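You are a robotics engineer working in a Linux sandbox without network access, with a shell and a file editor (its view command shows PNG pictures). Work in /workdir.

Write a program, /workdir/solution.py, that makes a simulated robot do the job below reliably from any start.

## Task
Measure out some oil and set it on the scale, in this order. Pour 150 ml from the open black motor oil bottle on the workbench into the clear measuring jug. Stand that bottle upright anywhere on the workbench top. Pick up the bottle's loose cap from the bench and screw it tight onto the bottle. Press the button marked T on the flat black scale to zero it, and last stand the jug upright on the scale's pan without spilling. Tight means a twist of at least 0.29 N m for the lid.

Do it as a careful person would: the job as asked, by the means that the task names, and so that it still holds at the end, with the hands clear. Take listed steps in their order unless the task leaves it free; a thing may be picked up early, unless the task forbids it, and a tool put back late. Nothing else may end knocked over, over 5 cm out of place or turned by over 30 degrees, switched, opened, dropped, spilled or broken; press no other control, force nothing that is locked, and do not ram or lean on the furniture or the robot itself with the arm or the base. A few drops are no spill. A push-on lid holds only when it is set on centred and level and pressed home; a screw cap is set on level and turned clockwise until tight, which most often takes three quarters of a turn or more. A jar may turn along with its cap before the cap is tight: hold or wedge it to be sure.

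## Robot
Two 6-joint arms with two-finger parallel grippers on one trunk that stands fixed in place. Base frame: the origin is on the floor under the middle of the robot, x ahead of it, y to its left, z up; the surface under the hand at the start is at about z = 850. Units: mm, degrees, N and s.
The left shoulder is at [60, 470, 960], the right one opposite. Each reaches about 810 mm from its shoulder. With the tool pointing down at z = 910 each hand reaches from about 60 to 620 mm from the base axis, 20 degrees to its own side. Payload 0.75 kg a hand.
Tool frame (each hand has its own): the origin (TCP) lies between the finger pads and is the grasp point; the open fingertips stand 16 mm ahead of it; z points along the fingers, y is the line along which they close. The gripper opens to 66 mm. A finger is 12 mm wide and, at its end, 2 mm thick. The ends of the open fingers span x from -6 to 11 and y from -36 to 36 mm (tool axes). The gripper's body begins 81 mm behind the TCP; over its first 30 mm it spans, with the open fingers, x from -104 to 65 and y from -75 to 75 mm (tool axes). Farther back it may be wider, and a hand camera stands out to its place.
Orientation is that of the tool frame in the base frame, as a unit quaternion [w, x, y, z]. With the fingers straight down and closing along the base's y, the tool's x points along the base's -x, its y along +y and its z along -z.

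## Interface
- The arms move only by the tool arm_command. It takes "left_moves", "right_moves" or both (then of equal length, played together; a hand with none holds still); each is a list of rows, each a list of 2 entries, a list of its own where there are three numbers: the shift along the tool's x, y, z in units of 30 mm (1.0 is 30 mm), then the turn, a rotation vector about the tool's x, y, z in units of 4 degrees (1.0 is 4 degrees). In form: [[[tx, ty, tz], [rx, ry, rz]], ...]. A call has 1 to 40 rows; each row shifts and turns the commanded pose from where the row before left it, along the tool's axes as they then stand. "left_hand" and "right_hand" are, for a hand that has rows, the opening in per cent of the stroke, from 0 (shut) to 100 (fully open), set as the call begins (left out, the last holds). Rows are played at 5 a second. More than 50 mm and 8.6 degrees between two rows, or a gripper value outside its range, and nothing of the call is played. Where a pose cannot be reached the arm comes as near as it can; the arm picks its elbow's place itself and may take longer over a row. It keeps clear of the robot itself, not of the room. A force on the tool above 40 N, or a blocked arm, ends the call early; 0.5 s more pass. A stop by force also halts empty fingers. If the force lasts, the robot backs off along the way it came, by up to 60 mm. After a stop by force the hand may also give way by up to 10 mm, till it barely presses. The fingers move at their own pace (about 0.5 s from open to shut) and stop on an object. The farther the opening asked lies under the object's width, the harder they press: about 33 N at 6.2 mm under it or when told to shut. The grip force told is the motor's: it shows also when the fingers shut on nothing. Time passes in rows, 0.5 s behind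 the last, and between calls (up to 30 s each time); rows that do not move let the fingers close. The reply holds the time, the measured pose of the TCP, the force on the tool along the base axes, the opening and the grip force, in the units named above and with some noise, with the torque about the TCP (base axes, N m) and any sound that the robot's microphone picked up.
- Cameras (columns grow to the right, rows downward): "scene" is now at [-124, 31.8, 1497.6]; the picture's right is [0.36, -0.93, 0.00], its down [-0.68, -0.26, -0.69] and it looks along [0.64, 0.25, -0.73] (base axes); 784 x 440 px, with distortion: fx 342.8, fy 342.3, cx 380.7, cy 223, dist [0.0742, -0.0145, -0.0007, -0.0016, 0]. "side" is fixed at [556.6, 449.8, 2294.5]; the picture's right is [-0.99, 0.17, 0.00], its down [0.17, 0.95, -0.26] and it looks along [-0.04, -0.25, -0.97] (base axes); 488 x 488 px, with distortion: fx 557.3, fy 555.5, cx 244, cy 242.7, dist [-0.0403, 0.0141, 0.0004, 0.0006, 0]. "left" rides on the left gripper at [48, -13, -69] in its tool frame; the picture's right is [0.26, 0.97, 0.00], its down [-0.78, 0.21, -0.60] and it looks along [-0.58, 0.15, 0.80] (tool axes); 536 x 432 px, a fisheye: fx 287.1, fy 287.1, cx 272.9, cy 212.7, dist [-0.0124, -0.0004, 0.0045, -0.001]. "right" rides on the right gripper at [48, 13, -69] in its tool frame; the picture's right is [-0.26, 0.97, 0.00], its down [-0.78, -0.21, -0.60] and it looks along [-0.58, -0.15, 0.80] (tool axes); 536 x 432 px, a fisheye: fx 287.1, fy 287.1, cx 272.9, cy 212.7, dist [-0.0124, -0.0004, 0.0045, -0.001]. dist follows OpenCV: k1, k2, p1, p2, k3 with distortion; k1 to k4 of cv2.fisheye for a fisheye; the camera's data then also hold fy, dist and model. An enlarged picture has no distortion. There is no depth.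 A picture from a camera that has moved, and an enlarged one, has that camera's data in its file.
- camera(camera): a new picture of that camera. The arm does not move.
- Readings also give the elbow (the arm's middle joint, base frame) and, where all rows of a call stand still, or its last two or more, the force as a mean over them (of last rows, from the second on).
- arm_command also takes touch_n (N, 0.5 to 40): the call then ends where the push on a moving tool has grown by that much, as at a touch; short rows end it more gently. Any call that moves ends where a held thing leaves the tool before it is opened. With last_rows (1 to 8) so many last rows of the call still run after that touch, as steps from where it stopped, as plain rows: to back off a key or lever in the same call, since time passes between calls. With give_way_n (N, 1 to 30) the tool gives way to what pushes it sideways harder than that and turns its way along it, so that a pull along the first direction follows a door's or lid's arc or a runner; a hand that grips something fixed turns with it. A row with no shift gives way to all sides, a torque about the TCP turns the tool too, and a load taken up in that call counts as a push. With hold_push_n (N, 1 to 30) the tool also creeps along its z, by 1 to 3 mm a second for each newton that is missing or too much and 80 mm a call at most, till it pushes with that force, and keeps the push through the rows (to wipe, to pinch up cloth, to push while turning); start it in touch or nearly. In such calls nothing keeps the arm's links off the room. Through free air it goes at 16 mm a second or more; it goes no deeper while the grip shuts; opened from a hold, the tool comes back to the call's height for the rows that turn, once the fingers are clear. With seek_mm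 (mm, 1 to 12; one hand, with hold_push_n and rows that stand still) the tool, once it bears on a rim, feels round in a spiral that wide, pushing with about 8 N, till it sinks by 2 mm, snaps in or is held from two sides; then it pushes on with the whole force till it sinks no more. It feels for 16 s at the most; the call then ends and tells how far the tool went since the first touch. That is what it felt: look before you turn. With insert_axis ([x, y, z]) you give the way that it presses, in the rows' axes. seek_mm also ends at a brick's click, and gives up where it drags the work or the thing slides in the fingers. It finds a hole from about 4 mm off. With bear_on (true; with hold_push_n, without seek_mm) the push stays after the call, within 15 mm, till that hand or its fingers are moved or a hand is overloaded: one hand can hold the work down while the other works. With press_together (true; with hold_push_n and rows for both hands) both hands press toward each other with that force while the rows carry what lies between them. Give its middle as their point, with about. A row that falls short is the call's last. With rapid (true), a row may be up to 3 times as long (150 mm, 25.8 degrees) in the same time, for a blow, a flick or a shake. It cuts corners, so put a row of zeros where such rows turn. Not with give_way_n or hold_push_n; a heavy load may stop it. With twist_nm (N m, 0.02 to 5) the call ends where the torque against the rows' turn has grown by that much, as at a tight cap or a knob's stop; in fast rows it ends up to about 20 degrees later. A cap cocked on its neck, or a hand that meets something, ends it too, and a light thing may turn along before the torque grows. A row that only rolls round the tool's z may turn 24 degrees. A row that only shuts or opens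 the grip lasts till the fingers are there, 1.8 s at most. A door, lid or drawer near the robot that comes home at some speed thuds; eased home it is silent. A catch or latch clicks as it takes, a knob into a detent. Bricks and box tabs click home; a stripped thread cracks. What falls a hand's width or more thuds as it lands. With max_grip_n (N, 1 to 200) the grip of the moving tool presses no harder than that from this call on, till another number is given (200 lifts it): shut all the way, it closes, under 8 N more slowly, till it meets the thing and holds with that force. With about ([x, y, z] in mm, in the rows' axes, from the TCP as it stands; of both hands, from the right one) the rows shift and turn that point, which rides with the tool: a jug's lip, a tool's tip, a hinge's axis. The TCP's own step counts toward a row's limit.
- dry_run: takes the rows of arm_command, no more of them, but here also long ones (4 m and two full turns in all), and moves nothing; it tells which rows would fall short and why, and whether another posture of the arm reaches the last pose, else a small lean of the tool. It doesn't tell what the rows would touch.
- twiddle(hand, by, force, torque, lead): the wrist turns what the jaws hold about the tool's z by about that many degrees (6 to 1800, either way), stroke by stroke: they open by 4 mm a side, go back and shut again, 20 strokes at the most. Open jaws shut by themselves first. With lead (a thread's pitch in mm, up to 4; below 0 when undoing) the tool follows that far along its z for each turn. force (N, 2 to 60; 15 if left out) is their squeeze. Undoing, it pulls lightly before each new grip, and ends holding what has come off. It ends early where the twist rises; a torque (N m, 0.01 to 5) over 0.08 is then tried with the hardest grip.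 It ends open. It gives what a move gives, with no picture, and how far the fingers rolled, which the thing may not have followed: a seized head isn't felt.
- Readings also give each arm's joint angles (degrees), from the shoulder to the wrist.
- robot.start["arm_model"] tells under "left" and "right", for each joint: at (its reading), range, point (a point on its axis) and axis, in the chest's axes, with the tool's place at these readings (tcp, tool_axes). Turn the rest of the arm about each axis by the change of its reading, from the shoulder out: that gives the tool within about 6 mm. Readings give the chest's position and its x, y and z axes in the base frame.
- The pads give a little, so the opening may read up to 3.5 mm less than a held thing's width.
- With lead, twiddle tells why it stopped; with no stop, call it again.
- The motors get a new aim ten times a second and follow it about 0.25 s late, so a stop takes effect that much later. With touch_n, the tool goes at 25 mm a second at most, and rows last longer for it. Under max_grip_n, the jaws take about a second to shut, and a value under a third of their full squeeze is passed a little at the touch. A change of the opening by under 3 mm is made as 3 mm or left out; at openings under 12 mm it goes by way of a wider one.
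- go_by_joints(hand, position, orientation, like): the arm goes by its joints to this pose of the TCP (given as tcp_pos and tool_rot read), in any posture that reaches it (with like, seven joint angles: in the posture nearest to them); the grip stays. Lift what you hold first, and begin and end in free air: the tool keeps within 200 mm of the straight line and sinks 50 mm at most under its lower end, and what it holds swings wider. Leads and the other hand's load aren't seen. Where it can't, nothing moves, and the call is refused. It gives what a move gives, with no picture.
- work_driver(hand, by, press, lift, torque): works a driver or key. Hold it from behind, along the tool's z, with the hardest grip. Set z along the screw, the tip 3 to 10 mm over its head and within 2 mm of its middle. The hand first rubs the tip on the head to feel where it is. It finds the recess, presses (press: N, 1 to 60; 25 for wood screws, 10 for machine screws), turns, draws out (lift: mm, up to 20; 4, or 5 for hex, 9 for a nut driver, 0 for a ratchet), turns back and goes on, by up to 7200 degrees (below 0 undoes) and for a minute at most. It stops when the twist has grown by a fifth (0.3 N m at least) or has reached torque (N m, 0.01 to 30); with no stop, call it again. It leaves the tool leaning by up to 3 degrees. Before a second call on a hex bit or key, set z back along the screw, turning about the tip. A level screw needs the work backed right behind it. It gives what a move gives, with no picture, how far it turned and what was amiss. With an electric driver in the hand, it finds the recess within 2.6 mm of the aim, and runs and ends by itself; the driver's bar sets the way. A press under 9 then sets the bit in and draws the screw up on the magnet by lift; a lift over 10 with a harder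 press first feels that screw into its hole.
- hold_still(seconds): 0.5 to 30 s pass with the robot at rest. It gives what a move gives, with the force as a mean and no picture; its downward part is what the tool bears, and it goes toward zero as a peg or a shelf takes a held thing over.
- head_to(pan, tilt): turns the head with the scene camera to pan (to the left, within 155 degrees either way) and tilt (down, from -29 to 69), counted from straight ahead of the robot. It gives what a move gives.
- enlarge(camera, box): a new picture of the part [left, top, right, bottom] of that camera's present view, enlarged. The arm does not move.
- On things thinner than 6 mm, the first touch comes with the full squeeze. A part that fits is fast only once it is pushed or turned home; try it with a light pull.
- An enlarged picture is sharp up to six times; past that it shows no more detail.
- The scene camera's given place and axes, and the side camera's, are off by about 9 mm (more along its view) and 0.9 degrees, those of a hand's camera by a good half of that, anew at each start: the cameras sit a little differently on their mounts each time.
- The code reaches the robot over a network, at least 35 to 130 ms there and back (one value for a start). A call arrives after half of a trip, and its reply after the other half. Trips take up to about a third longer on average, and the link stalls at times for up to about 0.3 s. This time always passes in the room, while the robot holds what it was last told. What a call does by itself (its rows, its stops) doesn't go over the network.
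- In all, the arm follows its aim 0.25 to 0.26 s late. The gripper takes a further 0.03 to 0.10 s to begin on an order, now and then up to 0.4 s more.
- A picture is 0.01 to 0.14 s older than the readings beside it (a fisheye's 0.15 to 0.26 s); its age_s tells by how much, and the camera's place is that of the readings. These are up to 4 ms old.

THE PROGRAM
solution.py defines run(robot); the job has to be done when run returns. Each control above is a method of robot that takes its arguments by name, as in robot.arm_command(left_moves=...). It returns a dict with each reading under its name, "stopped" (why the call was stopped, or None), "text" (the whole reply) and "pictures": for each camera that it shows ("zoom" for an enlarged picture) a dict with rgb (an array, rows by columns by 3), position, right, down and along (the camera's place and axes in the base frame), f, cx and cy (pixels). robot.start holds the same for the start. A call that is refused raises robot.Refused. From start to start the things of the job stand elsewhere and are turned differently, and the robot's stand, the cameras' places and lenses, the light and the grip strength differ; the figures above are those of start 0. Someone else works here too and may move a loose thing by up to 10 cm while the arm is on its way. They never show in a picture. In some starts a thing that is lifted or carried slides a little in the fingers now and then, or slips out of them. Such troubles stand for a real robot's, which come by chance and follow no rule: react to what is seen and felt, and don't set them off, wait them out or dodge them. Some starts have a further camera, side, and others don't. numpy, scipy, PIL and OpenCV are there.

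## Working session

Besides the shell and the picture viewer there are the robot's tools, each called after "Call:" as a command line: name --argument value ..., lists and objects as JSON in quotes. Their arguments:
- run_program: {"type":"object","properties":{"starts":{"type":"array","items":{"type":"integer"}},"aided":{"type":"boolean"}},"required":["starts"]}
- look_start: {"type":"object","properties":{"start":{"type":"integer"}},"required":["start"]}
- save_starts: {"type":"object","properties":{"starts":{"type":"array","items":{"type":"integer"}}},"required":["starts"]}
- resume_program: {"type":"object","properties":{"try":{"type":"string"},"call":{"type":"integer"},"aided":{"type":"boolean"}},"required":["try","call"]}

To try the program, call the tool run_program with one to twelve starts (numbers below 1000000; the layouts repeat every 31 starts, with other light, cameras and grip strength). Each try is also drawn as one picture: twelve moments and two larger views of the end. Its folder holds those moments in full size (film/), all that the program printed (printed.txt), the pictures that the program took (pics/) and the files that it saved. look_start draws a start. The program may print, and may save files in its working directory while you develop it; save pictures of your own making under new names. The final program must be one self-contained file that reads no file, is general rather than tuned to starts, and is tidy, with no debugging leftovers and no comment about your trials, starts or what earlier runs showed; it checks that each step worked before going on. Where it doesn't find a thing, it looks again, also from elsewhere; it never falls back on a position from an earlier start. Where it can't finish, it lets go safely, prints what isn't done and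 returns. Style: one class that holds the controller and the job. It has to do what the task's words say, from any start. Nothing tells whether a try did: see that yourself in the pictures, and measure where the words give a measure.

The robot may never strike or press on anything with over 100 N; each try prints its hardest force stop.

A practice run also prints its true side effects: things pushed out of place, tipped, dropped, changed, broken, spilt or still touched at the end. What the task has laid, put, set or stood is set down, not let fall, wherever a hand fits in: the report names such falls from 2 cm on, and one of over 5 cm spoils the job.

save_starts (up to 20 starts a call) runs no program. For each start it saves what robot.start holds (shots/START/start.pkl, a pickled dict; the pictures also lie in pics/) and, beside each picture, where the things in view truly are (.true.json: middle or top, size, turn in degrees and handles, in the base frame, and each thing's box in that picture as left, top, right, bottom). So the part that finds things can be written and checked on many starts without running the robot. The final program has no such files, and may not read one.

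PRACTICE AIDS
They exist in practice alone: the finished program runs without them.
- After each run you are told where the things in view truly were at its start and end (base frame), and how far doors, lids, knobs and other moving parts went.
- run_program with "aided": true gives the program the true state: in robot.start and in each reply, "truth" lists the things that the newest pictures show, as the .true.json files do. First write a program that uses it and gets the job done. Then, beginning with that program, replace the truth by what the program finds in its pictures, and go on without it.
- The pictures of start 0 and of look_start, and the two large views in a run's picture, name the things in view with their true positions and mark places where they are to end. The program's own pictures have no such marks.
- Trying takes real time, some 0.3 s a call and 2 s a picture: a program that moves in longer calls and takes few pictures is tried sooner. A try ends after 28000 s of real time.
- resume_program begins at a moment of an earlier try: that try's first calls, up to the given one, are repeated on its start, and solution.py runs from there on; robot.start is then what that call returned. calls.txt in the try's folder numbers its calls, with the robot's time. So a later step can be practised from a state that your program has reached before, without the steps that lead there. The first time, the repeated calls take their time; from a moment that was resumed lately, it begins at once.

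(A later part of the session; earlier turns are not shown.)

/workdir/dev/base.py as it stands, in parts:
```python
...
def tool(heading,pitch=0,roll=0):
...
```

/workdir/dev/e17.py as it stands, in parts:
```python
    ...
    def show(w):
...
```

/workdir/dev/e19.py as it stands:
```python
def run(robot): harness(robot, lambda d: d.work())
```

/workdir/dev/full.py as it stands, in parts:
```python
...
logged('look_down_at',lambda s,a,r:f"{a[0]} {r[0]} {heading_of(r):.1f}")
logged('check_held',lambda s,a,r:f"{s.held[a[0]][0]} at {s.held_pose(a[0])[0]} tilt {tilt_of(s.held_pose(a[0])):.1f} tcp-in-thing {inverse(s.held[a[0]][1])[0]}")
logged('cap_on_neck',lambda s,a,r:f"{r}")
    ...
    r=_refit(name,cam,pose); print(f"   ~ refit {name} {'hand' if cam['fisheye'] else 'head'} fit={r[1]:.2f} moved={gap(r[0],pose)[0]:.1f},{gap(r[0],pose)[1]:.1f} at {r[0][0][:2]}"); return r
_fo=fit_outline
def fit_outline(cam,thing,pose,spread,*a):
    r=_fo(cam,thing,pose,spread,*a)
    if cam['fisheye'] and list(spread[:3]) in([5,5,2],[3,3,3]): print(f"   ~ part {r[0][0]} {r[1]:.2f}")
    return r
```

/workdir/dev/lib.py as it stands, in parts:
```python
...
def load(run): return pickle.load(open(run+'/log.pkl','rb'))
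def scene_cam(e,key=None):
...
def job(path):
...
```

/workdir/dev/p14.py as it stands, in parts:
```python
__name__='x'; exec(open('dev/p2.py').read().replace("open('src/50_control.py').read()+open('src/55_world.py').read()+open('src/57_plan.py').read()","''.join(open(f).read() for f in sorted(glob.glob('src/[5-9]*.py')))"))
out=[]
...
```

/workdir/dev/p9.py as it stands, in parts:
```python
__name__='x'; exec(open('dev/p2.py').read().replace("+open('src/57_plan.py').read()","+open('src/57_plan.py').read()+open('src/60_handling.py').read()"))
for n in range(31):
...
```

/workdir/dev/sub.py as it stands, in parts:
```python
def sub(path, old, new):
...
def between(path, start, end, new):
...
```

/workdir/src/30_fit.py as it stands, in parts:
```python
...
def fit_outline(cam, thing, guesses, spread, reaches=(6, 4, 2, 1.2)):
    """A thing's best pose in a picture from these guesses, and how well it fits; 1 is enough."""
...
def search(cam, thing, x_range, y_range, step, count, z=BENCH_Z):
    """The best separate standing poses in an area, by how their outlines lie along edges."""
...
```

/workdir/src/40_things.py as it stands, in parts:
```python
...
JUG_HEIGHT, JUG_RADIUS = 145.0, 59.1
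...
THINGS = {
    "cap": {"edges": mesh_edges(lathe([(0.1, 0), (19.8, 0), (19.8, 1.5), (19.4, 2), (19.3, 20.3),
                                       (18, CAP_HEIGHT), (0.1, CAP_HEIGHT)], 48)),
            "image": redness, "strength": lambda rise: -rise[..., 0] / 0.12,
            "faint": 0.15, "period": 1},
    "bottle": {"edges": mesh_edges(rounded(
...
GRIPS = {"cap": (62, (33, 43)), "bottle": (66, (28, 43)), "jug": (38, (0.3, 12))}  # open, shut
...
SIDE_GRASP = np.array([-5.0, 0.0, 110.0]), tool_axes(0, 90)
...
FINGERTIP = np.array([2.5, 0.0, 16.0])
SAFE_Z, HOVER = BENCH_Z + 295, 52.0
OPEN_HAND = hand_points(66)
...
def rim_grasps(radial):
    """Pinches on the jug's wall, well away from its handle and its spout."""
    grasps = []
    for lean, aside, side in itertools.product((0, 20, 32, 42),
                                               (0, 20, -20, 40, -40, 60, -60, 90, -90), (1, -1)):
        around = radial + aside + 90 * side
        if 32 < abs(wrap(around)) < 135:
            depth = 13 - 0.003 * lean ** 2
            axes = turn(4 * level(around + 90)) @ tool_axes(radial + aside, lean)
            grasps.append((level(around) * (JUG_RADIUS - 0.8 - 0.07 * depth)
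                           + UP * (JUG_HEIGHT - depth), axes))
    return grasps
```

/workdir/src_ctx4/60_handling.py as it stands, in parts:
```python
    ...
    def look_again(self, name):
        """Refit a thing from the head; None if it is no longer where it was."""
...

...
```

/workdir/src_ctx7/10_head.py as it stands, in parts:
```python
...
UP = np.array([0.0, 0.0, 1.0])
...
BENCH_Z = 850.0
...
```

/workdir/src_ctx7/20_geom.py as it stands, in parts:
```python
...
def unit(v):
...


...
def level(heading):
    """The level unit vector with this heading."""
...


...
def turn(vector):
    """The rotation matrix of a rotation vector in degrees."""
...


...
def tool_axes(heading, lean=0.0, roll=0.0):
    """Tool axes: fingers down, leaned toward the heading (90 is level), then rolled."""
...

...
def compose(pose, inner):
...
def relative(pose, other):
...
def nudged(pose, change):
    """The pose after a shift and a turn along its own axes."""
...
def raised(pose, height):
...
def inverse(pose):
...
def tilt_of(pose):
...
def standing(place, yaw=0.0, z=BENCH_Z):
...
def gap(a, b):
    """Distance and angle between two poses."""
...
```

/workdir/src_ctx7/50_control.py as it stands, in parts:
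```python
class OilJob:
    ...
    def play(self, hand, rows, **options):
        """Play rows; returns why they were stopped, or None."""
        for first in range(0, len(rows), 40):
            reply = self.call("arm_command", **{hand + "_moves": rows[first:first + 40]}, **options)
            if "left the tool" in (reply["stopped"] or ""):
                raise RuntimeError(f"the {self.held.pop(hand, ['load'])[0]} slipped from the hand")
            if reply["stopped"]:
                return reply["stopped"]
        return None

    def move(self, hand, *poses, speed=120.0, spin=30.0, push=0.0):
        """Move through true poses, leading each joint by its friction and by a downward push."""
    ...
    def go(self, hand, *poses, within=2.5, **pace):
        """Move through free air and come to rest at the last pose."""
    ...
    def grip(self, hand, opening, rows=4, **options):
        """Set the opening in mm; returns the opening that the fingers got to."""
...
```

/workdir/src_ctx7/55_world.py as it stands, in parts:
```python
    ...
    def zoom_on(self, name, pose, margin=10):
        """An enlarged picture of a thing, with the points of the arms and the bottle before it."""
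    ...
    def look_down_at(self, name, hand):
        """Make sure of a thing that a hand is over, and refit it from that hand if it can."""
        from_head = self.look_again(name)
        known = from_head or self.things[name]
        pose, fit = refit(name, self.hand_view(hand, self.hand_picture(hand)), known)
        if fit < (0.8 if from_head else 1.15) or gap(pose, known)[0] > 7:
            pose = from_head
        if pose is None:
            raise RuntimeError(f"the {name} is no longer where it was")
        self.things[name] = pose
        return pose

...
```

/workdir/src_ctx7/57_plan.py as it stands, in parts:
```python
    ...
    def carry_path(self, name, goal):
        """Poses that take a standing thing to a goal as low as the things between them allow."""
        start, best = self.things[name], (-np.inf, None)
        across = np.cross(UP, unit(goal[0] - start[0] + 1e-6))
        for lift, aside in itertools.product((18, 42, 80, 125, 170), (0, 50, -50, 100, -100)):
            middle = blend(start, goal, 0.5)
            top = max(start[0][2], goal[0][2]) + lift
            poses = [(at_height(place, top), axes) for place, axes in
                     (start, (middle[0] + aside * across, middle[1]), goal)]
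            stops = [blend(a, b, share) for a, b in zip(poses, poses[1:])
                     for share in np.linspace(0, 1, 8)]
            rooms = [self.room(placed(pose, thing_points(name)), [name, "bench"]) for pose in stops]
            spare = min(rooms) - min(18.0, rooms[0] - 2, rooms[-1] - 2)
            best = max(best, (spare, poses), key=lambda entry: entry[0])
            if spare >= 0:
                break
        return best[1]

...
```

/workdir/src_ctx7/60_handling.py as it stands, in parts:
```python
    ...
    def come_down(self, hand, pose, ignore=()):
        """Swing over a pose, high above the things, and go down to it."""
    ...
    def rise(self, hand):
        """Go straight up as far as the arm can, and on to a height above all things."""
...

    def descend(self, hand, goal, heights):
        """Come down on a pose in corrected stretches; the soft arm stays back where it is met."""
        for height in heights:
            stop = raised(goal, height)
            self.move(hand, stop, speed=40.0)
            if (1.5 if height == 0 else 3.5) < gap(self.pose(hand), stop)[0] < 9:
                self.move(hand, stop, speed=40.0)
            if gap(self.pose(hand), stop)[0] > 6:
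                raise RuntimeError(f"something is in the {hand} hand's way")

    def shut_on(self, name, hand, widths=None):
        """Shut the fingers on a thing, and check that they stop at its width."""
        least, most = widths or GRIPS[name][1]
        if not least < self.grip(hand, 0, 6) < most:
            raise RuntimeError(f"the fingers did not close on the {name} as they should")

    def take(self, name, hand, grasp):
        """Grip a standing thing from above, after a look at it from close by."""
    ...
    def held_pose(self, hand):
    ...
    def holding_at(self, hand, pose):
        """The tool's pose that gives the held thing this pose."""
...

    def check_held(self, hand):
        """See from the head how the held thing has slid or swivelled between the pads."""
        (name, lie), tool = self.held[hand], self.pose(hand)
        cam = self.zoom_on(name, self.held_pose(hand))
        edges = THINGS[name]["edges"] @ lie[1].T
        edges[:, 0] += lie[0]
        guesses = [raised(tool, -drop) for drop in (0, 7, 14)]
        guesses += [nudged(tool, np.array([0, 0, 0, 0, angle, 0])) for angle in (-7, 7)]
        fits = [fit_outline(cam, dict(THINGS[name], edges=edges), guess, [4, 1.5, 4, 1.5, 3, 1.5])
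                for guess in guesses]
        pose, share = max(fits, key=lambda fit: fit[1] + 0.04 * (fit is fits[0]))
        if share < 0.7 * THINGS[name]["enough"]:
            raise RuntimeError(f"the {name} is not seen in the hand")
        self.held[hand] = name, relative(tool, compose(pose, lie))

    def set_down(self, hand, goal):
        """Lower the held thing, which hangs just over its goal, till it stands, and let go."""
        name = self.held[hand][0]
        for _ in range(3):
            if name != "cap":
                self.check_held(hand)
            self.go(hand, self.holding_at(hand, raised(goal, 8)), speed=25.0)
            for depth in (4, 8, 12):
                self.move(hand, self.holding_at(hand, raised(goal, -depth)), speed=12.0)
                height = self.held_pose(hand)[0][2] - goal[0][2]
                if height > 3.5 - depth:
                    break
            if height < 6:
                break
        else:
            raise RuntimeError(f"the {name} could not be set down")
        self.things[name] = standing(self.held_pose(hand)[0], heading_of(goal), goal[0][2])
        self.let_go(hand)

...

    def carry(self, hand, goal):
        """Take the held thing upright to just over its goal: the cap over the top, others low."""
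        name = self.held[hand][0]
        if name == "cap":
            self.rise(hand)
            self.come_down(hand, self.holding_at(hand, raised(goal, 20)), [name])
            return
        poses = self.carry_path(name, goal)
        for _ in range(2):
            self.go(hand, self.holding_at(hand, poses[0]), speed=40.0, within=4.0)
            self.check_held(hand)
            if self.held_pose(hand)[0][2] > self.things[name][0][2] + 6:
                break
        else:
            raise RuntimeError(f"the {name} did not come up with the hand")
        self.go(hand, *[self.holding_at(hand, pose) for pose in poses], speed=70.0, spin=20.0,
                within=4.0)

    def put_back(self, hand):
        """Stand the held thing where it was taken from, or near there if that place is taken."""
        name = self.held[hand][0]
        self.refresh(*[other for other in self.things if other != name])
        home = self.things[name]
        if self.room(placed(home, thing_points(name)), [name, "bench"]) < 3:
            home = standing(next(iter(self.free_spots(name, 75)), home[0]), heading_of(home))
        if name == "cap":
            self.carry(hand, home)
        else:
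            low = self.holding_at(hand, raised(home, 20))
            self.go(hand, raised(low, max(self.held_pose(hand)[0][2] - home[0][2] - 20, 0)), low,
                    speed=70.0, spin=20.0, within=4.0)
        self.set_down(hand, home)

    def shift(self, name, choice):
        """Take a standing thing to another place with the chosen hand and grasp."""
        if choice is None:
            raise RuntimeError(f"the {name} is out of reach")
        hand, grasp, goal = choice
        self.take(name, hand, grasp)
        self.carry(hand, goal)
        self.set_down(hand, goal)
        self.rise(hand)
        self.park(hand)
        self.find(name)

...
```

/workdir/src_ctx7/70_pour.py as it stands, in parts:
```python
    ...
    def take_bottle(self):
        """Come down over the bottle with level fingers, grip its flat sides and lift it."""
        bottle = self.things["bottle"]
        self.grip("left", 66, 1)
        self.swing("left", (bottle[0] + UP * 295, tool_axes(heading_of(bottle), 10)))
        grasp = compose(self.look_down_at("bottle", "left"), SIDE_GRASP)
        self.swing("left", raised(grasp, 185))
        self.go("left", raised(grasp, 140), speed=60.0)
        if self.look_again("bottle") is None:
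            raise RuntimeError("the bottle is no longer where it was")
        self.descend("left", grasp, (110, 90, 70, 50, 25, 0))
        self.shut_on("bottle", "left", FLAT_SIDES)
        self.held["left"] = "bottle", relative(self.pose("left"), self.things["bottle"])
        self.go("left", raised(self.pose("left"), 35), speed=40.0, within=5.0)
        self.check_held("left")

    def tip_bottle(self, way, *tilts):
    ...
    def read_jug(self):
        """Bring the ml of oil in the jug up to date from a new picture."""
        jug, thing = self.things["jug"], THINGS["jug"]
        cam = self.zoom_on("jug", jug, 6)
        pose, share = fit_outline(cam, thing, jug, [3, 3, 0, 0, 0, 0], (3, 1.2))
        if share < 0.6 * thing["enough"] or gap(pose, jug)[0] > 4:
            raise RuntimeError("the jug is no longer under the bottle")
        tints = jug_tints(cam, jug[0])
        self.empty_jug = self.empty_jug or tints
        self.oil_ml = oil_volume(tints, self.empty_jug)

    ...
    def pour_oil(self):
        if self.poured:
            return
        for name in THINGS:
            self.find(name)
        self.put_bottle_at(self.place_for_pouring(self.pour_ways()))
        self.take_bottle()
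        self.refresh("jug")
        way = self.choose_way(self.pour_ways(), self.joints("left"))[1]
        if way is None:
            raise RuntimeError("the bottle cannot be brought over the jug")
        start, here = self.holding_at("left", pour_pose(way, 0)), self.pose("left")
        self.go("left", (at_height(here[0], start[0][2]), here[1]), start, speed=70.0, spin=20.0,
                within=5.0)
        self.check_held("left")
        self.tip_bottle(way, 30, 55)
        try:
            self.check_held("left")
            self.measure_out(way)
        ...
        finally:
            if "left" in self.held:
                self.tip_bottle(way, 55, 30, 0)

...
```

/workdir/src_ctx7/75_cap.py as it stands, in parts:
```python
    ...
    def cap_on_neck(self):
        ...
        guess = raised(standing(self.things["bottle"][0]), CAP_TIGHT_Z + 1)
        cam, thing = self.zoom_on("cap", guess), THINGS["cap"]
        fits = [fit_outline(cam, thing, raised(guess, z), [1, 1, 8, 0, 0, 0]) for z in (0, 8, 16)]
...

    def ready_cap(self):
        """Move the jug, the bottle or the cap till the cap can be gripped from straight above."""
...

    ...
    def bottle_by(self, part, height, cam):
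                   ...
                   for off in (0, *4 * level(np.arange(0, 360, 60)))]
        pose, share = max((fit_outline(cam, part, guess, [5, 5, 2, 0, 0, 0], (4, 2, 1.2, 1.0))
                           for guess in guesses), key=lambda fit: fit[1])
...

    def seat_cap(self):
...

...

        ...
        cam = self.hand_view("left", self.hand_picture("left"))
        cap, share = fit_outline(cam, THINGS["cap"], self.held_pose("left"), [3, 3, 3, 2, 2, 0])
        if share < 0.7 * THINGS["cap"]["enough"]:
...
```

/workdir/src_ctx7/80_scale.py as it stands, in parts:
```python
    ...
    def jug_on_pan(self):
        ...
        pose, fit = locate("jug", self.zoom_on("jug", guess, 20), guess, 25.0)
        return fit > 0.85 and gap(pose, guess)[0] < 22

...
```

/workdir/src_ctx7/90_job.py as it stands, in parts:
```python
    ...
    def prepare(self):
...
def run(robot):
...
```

```bash
cd /workdir; cat > /tmp/ed.py <<'E'
exec(open('/workdir/dev/sub.py').read())
sub('55_world.py','(0.8 if from_head else 1.15)','(0.8 if from_head else 1.0)')
between('60_handling.py','    def descend(','    def shut_on(','''    def descend(self, hand, goal, heights):
        """Come down on a pose in corrected stretches; the soft arm stays back where it is met."""
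        def short_of(stop):
            off = self.pose(hand)[0] - stop[0]
            return max(np.linalg.norm(off[:2]), off[2], -off[2] / 2.5)

        for height in heights:
            stop = raised(goal, height)
            self.move(hand, stop, speed=40.0)
            if (1.5 if height == 0 else 3.0) < short_of(stop) < 9:
                self.move(hand, stop, speed=40.0)
            if short_of(stop) > 6:
                raise RuntimeError(f"something is in the {hand} hand's way")

''')
between('60_handling.py','    def check_held(','    def set_down(','''    def check_held(self, hand):
        """See from the head how the held thing has slid or swivelled; returns how far it slid."""
        (name, lie), tool = self.held[hand], self.pose(hand)
        cam = self.zoom_on(name, self.held_pose(hand), 16)
        edges = THINGS[name]["edges"] @ lie[1].T
        edges[:, 0] += lie[0]
        down = unit(-UP @ tool[1] * [1, 0, 1])
        guesses = [nudged(tool, np.r_[drop * down, 0, swivel, 0])
                   for swivel in (0, 7, -7, 16, -16, 28, -28) for drop in (0, 8, 16, 24, 32)]
        for count in (4, len(guesses)):
            pose, fit = fit_outline(cam, dict(THINGS[name], edges=edges), guesses[:count],
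                                    [4, 1.5, 4, 1.5, 3, 1.5])
            if fit > 1.3:
                break
        if fit < 0.75:
            raise RuntimeError(f"the {name} is not seen in the hand")
        self.held[hand] = name, relative(tool, compose(pose, lie))
        return gap(tool, pose)[0]

''')
between('60_handling.py','    def carry(','    def put_back(','''    def lift(self, hand, height):
        """Lift the thing just gripped clear of where it stands; returns how far it slid."""
        name, slid = self.held[hand][0], 0.0
        for _ in range(2):
            self.go(hand, self.holding_at(hand, raised(self.things[name], height)), speed=40.0,
                    within=4.0)
            slid += self.check_held(hand)
            if self.held_pose(hand)[0][2] > self.things[name][0][2] + 6:
                return slid
        raise RuntimeError(f"the {name} did not come up with the hand")

    def carry(self, hand, goal):
        """Take the held thing upright to just over its goal: the cap over the top, others low."""
        name = self.held[hand][0]
        if name == "cap":
            self.rise(hand)
            self.come_down(hand, self.holding_at(hand, raised(goal, 20)), [name])
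            return
        for pose in self.carry_path(name, goal)[1:]:
            self.go(hand, self.holding_at(hand, pose), speed=70.0, spin=20.0, within=6.0)
            self.check_held(hand)

''')
E
echo; sed -n '/def carry_path/,/return best/p' src/57_plan.py | head -3
```

```text
    def carry_path(self, name, goal):
        """Poses that take a standing thing to a goal as low as the things between them allow."""
        start, best = self.things[name], (-np.inf, None)
```

```bash
cd /workdir; cat > /tmp/ed.py <<'E'
exec(open('/workdir/dev/sub.py').read())
sub('55_world.py','(0.8 if from_head else 1.15)','(0.8 if from_head else 1.0)')
sub('50_control.py','''            if "left the tool" in (reply["stopped"] or ""):
''','''            empty = hand in self.held and reply[hand + "_opening"] < GRIPS[self.held[hand][0]][1][0]
            if empty or "left the tool" in (reply["stopped"] or ""):
''')
between('60_handling.py','    def descend(','    def shut_on(','''    def descend(self, hand, goal, heights):
        """Come down on a pose in corrected stretches; the soft arm stays back where it is met."""
        def short_of(stop):
            off = self.pose(hand)[0] - stop[0]
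            return max(np.linalg.norm(off[:2]), off[2], -off[2] / 2.5)

        for height in heights:
            stop = raised(goal, height)
            self.move(hand, stop, speed=40.0)
            if (1.5 if height == 0 else 3.0) < short_of(stop) < 9:
                self.move(hand, stop, speed=40.0)
            if short_of(stop) > 6:
                raise RuntimeError(f"something is in the {hand} hand's way")

''')
between('60_handling.py','    def check_held(','    def set_down(','''    def check_held(self, hand):
        """See from the head how the held thing has slid or swivelled; returns how far it slid."""
        (name, lie), tool = self.held[hand], self.pose(hand)
        cam = self.zoom_on(name, self.held_pose(hand), 14)
        edges = THINGS[name]["edges"] @ lie[1].T
        edges[:, 0] += lie[0]
        down = unit(-UP @ tool[1] * [1, 0, 1])
        guesses = [nudged(tool, np.r_[drop * down, 0, swivel, 0])
                   for swivel in (0, 7, -7, 16, -16, 28, -28) for drop in (0, 8, 16, 24, 32)]
        for count in (3, len(guesses)):
            pose, fit = fit_outline(cam, dict(THINGS[name], edges=edges), guesses[:count],
                                    [4, 1.5, 4, 1.5, 3, 1.5])
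            if fit > 1.3:
                break
        if fit < 0.95:
            return 0.0
        self.held[hand] = name, relative(tool, compose(pose, lie))
        return gap(tool, pose)[0]

    def lift(self, hand):
        """Lift the thing just gripped clear of where it stands; returns how far it slid."""
        name, slid = self.held[hand][0], 0.0
        for _ in range(3):
            self.go(hand, self.holding_at(hand, raised(self.things[name], LIFT)), speed=40.0,
                    within=4.0)
            slid += self.check_held(hand)
            if self.held_pose(hand)[0][2] > self.things[name][0][2] + LIFT - 10:
                return slid
        raise RuntimeError(f"the {name} did not come up with the hand")

    def pick_up(self, name, hand, grasp):
        """Take a thing and lift it; if it slides in the fingers, stand it again for a new grip."""
        for tries_left in (2, 1, 0):
            self.take(name, hand, grasp)
            if name == "cap" or self.lift(hand) < 9 or not tries_left:
                return
            self.set_down(hand, self.things[name])
            self.rise(hand)

''')
between('60_handling.py','''        poses = self.carry_path(name, goal)
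''','    def put_back(','''        self.go(hand, *[self.holding_at(hand, pose) for pose in self.carry_path(name, goal)],
                speed=70.0, spin=20.0, within=6.0)

''')
sub('60_handling.py','''            self.come_down(hand, self.holding_at(hand, raised(goal, 20)), [name])
            return
        self.go(hand, *[self.holding_at(hand, pose) for pose in self.carry_path(name, goal)],
                speed=70.0, spin=20.0, within=6.0)
''','''            self.come_down(hand, self.holding_at(hand, raised(goal, 20)), [name])
        else:
            self.go(hand, *[self.holding_at(hand, pose) for pose in self.carry_path(name, goal)],
                    speed=70.0, spin=20.0, within=6.0)
''')
sub('60_handling.py','''            low = self.holding_at(hand, raised(home, 20))
            self.go(hand, raised(low, max(self.held_pose(hand)[0][2] - home[0][2] - 20, 0)), low,
                    speed=70.0, spin=20.0, within=4.0)
''','''            self.check_held(hand)
            height = max(self.held_pose(hand)[0][2] - home[0][2], LIFT)
            self.go(hand, *[self.holding_at(hand, raised(home, z)) for z in (height, LIFT)],
                    speed=70.0, spin=20.0, within=6.0)
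''')
sub('60_handling.py','''        self.take(name, hand, grasp)
        self.carry(hand, goal)''','''        self.pick_up(name, hand, grasp)
        self.carry(hand, goal)''')
sub('57_plan.py','(18, 42, 80, 125, 170)','(LIFT, 46, 80, 125, 170)')
sub('40_things.py','SAFE_Z, HOVER = BENCH_Z + 295, 52.0','SAFE_Z, HOVER, LIFT = BENCH_Z + 295, 52.0, 28.0')
between('40_things.py','            depth = 13 -','    return grasps','''            depth = 22 - 0.0035 * lean ** 2
            axes = turn(4 * level(around + 90)) @ tool_axes(radial + aside, lean)
            grasps.append((level(around) * (JUG_RADIUS - 0.8 - 0.07 * (depth + lean))
                           + level(radial + aside) * 0.25 * lean + UP * (JUG_HEIGHT - depth), axes))
''')
sub('70_pour.py','''        self.go("left", raised(self.pose("left"), 35), speed=40.0, within=5.0)
        self.check_held("left")
''','''        self.lift("left")
''')
sub('70_pour.py','''        pose, share = fit_outline(cam, thing, jug, [3, 3, 0, 0, 0, 0], (3, 1.2))
        if share < 0.6 * thing["enough"] or gap(pose, jug)[0] > 4:''','''        pose, fit = fit_outline(cam, THINGS["jug"], [jug], [3, 3, 0, 0, 0, 0], (3, 1.2))
        if fit < 0.8 or gap(pose, jug)[0] > 4:''')
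sub('70_pour.py','''        jug, thing = self.things["jug"], THINGS["jug"]
''','''        jug = self.things["jug"]
''')
sub('70_pour.py','''                self.tip_bottle(way, 55, 30, 0)''','''                self.tip_bottle(way, 55)
                self.check_held("left")
                self.tip_bottle(way, 30, 0)''')
between('75_cap.py','        cam, thing = self.zoom_on("cap", guess)','    def ready_cap(','''        pose, fit = fit_outline(self.zoom_on("cap", guess), THINGS["cap"],
                                [raised(guess, z) for z in (0, 8, 16)], [1, 1, 8, 0, 0, 0])
        return pose[0][2] - BENCH_Z if fit > 0.9 else None

''')
between('75_cap.py','        pose, share = max((fit_outline(cam, part','            raise','''        pose, fit = fit_outline(cam, part, guesses, [5, 5, 2, 0, 0, 0], (4, 2, 1.2, 1.0))
        if fit < 0.75:
''')
between('75_cap.py','        cap, share = fit_outline(','            raise','''        guesses = [raised(self.held_pose("left"), -drop) for drop in (0, 6, 12)]
        cap, fit = fit_outline(cam, THINGS["cap"], guesses, [3, 3, 3, 2, 2, 0])
        if fit < 0.7:
''')
sub('80_scale.py','return fit > 0.85 and','return fit > 1 and')
E
python3 /tmp/ed.py; grep -n "enough\"\]\|share" src/[5-9]*.py
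cat > dev/v41.py <<'E'
# check_held, read_jug and cap_on_neck under the new measure
exec(open('/workdir/dev/lib.py').read())
import re
from multiprocessing import Pool
def work(run):
    L={e[0]:e for e in load(run)}; J=job(run+'/prepare.pkl'); T=open(run+'/out.txt').read().split('\n')
    keys=sorted(L); n=0; o=[]; rj=[]; cn=[]; J.things={}; used=0; hand=None
    for l in T:
        m=re.match(r'#(\d+) t=\S+ \S+ ([lr]) ',l)
        if m: n=int(m[1]); hand={'l':'left','r':'right'}[m[2]]
        m=re.search(r'> (find|look_down_at) (\w+) \[(.*)\] (\S+)',l)
        if m: p=np.array(m[3].split(),float); J.things[m[2]]=standing(p,float(m[4]),p[2])
        m=re.search(r'> check_held (\w+) at \[(.*?)\] tilt (\S+) tcp-in-thing \[(.*)\]',l)
        if not m and '> read_jug' not in l: continue
        e=[L[k] for k in keys if k>max(n,used) and 'zoom' in L[k][3]][0]; used=e[0]
        J.state=dict(e[2]); J.errors=e[6]; J.enlarge=lambda *a:scene_cam(e)
        if m:
            name=m[1]; p=np.array(m[2].split(),float); t=np.array(m[4].split(),float); tool=J.pose(hand)
            if name=='bottle' and t[2]<170: lie=inverse((t,SIDE_GRASP[1]))
            else:
                yaw=e[4]['measuring jug' if name=='jug' else 'motor oil bottle']['yaw']; lie=relative(tool,standing(p,yaw,p[2]))
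            J.held={hand:(name,lie)}; F=[]
            f0=fit_outline
            def spy(*a): r=f0(*a); F.append(r[1]); return r
            globals()['fit_outline']=spy; s=J.check_held(hand); globals()['fit_outline']=f0
            o.append(f"{name[0]}{F[-1]:.2f}{'*' if len(F)>1 else ''}/{s:.0f}"+(f"/T{tilt_of(J.held_pose(hand)):.0f}" if 6<tilt_of(J.held_pose(hand))<48 else ''))
        else:
            jug=J.things['jug']; cam=J.zoom_on('jug',jug,6)
            rj.append(fit_outline(cam,THINGS['jug'],[jug],[3,3,0,0,0,0],(3,1.2))[1])
    return f"{run[-3:]} {' '.join(o)} | read {np.min(rj):.2f} {np.median(rj):.2f} {np.max(rj):.2f}"
with Pool(2) as p: print('\n'.join(p.map(work,sorted(glob.glob('/workdir/runs/033_*'))+sorted(glob.glob('/workdir/runs/031_*')),1)))
E
OMP_NUM_THREADS=1 python3 dev/v41.py
```

```text
src/50_control.py:71:            stops = [blend(before, after, share)
src/50_control.py:72:                     for share in np.linspace(0, 1, int(max(distance / 48, angle / 8.3)) + 2)]
src/55_world.py:10:        share = ((blue > 0.4 * np.percentile(blue[seen], 90)) & seen).mean(1)
src/55_world.py:11:        sums = np.r_[0, np.cumsum(share)]
src/55_world.py:12:        rows = np.arange(10, len(share) - 100)
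src/57_plan.py:222:            stops = [blend(a, b, share) for a, b in zip(poses, poses[1:])
src/57_plan.py:223:                     for share in np.linspace(0, 1, 8)]
157 b1.61/2 b1.74/6 b1.70/0 b1.71/0 b1.64/1 b1.72/0 b1.84/4 b1.68/9 j1.53/2 j0.24*/0 | read 1.50 1.75 1.77
158 b1.69/1 b1.53/3 b1.39/0 b1.88/1 b1.83/6 b1.32/0 j1.52/3 j1.57/0 b1.60/2 b1.70/8 | read 1.46 1.62 1.69
159 b1.87/3 b2.13/3 b1.91/0 b1.95/1 b1.44/0 b1.73/1 b1.80/0 b1.44/0 b1.44/0 b1.80/1 b2.03/1 b1.42/8 b1.42/0 b1.63/0 b1.35/1 b1.61/1 | read 0.01 0.28 1.50
160 b1.79/1 b1.88/0 b1.75/0 b1.94/0 b1.95/1 b1.81/0 b1.79/1 b2.03/4 j1.46/6 j1.55/1 | read 1.52 1.68 1.70
161 b1.56/3 b1.55/2 b1.60/0 b1.74/0 b1.72/0 b1.69/0 j1.56/2 j1.66/3 b1.70/1 b1.86/2 j1.44/3 j1.33/4 | read 1.51 1.68 1.71
164 b1.98/2 b1.90/1 b1.76/1 b1.71/0 b1.69/2 b1.81/0 j1.69/5 j1.56/3 b1.78/0 b1.72/8 j1.57/4 j1.61/3 | read 1.58 1.77 1.79
166 b1.78/3 b1.55/2 b1.80/23 b1.92*/27 b1.31*/25 b1.12*/4 b1.16*/2/T7 j1.68/2 j1.57/6 j1.53/2 b1.57/2 b1.94/5 j0.93*/0 j1.45/3 | read 1.59 1.71 1.72
167 b1.81/2 b1.84/6 b1.81/0 b1.71/0 b1.95/0 b1.81/1 j1.66/4 j1.63/4 b1.80/2 b1.86/6 j1.64/2 j1.62/2 | read 1.57 1.74 1.77
169 b1.58/3 b1.44/3 b1.61/0 b1.94/1 b1.81/0 b1.58/0 j1.52/4 j1.57/2 b1.50/8 b1.39/7 j1.51/3 j1.55/3 | read 1.54 1.65 1.68
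174 b1.93/3 b1.69/2 b1.88/0 b2.09/0 b1.52/0 b1.90/1 b2.04/1 b1.82/7 j1.62/3 j1.52/3 | read 1.53 1.65 1.69
124 b1.83/1 b1.71/4 b1.48/0 b1.69/0 b1.85/6 b1.70/2 j1.59/2 j1.72/2 b1.74/8 b1.58/6 j1.47/3 j1.36/2 | read 1.56 1.60 1.68
125 b2.04/2 b1.62/1 b1.51/0 b1.98/1 b1.56/0 b1.51/0 j1.19*/1 j1.66/1 b1.73/1 b1.92/2 j1.35/2 j1.29*/3 | read 1.51 1.63 1.69
126 b1.58/1 b1.75/4 b1.65/0 b1.68/0 b1.57/0 b1.64/0 b1.70/2 b1.69/6 b1.59/1 b1.59/1 | read 1.38 1.51 1.66
142 b1.75/7 b1.84/6 b1.56/0 b1.61/0 b1.80/1 b1.68/0 j1.64/5 j1.73/4 b1.76/4 b1.51/8 j1.81/2 j1.14*/10 | read 1.56 1.71 1.73
143 b1.88/3 b1.73/5 b1.73/1 b1.91/1 b1.40/6 b1.83/2 b1.53/8 b1.84/9 | read 1.42 1.50 1.63
147 b1.69/1 b1.84/2 b1.37/2 b1.73/0 b1.36/0 b1.71/0 b1.82/2 b1.67/3 j1.54/1 j1.28*/2 | read 1.41 1.59 1.65
```

```bash
cd /workdir; python3 - <<'E'
s=open('src/60_handling.py').read()
s=s.replace("for swivel in (0, 7, -7, 16, -16, 28, -28) for drop in (0, 8, 16, 24, 32)]","for swivel in (0, 8, -8, 18, -18, 30, -30, 42, -42) for drop in range(0, 41, 8)]")
open('src/60_handling.py','w').write(s)
s=open('dev/v41.py').read()
s=s.replace("""            o.append(f"{name[0]}""","""            if len(F)>1 or s>9:
                cam=scene_cam(e); im=big(cam,1,0.7); q=im.copy(); show(q,cam,THINGS[name],J.held_pose(hand)); im=cv2.addWeighted(im,0.3,q,0.7,0)
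                cv2.putText(im,f"{run[-3:]} {F[-1]:.2f} {s:.0f} {inverse(J.held[hand][1])[0]}",(5,20),0,0.7,(255,255,0),2); ims.append(im[:,112:672])
            o.append(f"{name[0]}""")
s=s[:s.index('with Pool')]+"ims=[]\nfor r in ('157','166'): print(work('/workdir/runs/033_start'+r))\nsheet(ims,4,scale=0.75)"
open('dev/v42.py','w').write(s)
E
python3 dev/v42.py
```

```text
157 b1.61/2 b1.74/6 b1.70/0 b1.71/0 b1.64/1 b1.72/0 b1.84/4 b1.68/9 j1.53/2 j0.23*/0 | read 1.50 1.75 1.77
166 b1.78/3 b1.55/2 b1.80/23 b1.92*/27 b1.33*/25 b1.12*/4 b1.15*/2/T7 j1.68/2 j1.57/6 j1.53/2 b1.57/2 b1.94/5 j0.93*/0 j1.45/3 | read 1.59 1.71 1.72
```

View /workdir/view/a.png

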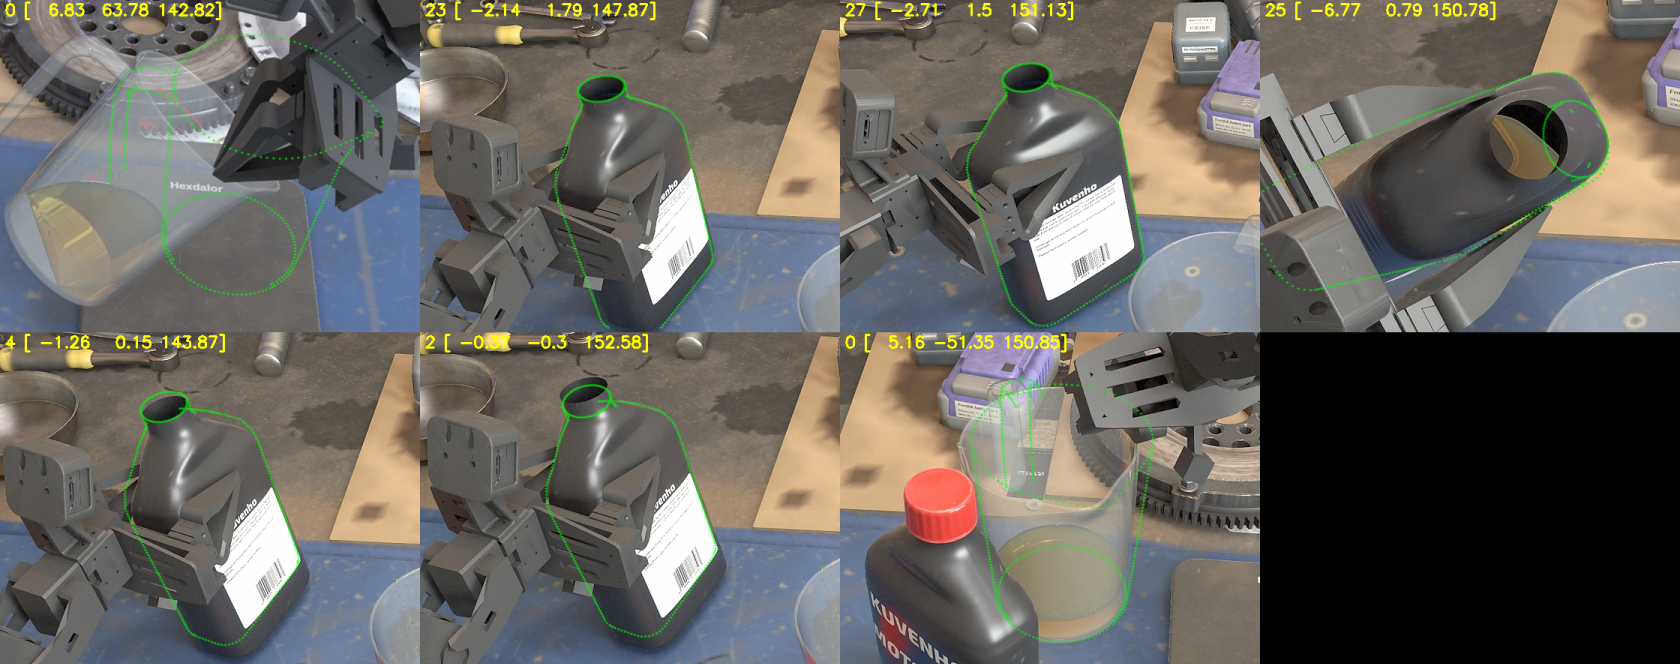

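```bash
cd /workdir; cat > /tmp/ed.py <<'E'
exec(open('/workdir/dev/sub.py').read())
sub('60_handling.py','for swivel in (0, 8, -8, 18, -18, 30, -30, 42, -42) for drop in range(0, 41, 8)]','for swivel in (0, 7, -7, 15, -15, 26, -26) for drop in range(0, 41, 8)]')
sub('60_handling.py','for count in (3, len(guesses)):','for count in (6, len(guesses)):')
sub('60_handling.py','if fit > 1.3:','if fit > 1.45:')
between('60_handling.py','    def pick_up(','    def set_down(','''    def pick_up(self, name, hand, take):
        """Take a thing and lift it; if it slides in the fingers, stand it again for a new grip."""
        for tries_left in (2, 1, 0):
            take()
            if name == "cap" or self.lift(hand) < 11 or not tries_left:
                return
            self.set_down(hand, self.things[name])
            self.rise(hand)

''')
sub('60_handling.py','self.pick_up(name, hand, grasp)','self.pick_up(name, hand, lambda: self.take(name, hand, grasp))')
sub('70_pour.py','''        self.lift("left")
''','')
sub('70_pour.py','level fingers, grip its flat sides and lift it.','level fingers and grip its flat sides.')
sub('70_pour.py','''        self.take_bottle()
''','''        self.pick_up("bottle", "left", self.take_bottle)
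''')
sub('70_pour.py','''        self.check_held("left")
        self.tip_bottle(way, 30, 55)
''','''        self.check_held("left")
        if self.look_again("jug") is None:
            raise RuntimeError("the jug is no longer where it was")
        self.tip_bottle(way, 30, 55)
''')
E
python3 /tmp/ed.py
python3 - <<'E'
s=open('/workdir/dev/full.py').read()
s=s[:s.index('_fo=fit_outline')]+'''_fo=fit_outline
def fit_outline(cam,thing,guesses,spread,*a):
    r=_fo(cam,thing,guesses,spread,*a)
    if list(spread[:3]) not in([8,8,0],[3,3,0]): print(f"   ~ part {list(spread[:3])} n={len(guesses)} {r[0][0]} {r[1]:.2f}")
    elif list(spread[:3])==[3,3,0] and r[1]<1.3: print(f"   ~ readjug {r[1]:.2f}")
    return r
'''
s=s.replace("tcp-in-thing {inverse(s.held[a[0]][1])[0]}\")","tcp-in-thing {inverse(s.held[a[0]][1])[0]} slid {r:.0f} o={s.state[a[0]+'_opening']}\")").replace("tries=3","tries=4")
open('/workdir/dev/full.py','w').write(s)
E
dev/b.sh dev/e19.py; OMP_NUM_THREADS=1 timeout 560 python3 dev/p14.py 2 3 6 9 11 19 28 | tail -30
```

```text
built
2 bottle:l0 [464 354] up28 g1.7 | POUR | CAP 1.4 | bottle:l0 [340 235] up28 g1.4 | h38 hold 0.7 1.2 1.5 | jug:r42 [418 -90] up46 g1.3 17
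3 bottle:l0 [431 320] up28 g1.7 | POUR | CAP 1.5 | jug:l4 [402 130] up28 g1.3 | bottle:l0 [295 190] up28 g1.6 | h40 hold 1.0 3.0 1.5 | jug:l32 [368 -40] up46 g1.6 10
6 bottle:l0 [464 354] up28 g1.6 | POUR | jug:l4 [452  80] up28 g1.3 | CAP 1.4 | bottle:l0 [348 171] up28 g1.4 | h51 hold 1.9 1.6 1.4 | jug:r42 [418 -90] up46 g1.2 19
9 bottle:l0 [464 354] up28 g1.5 | POUR | CAP 1.4 | jug:l4 [452  80] up28 g1.3 | bottle:l0 [367 230] up28 g1.4 | h51 hold 1.3 1.3 1.5 | jug:l42 [418 -90] up46 g1.2 23
11 bottle:l0 [464 354] up28 g1.8 | POUR | CAP 1.4 | jug:l4 [452  80] up28 g1.3 | bottle:l0 [348 171] up28 g1.4 | h51 hold 1.9 1.6 1.4 | jug:r42 [418 -90] up46 g1.2 23
19 bottle:l0 [459 284] up28 g1.3 | POUR | CAP 1.5 | bottle:l15 [448 208] up28 g1.4 | h45 hold 1.1 1.3 1.2 | jug:r4 [ 518 -290] up46 g1.5 7
28 bottle:l0 [459 284] up28 g1.3 | POUR | jug:r20 [ 552 -120] up28 g1.4 | CAP 1.5 | bottle:l0 [428 202] up28 g1.2 | h76 hold 1.3 1.3 1.4 | jug:r20 [ 518 -290] up46 g1.4 11
```

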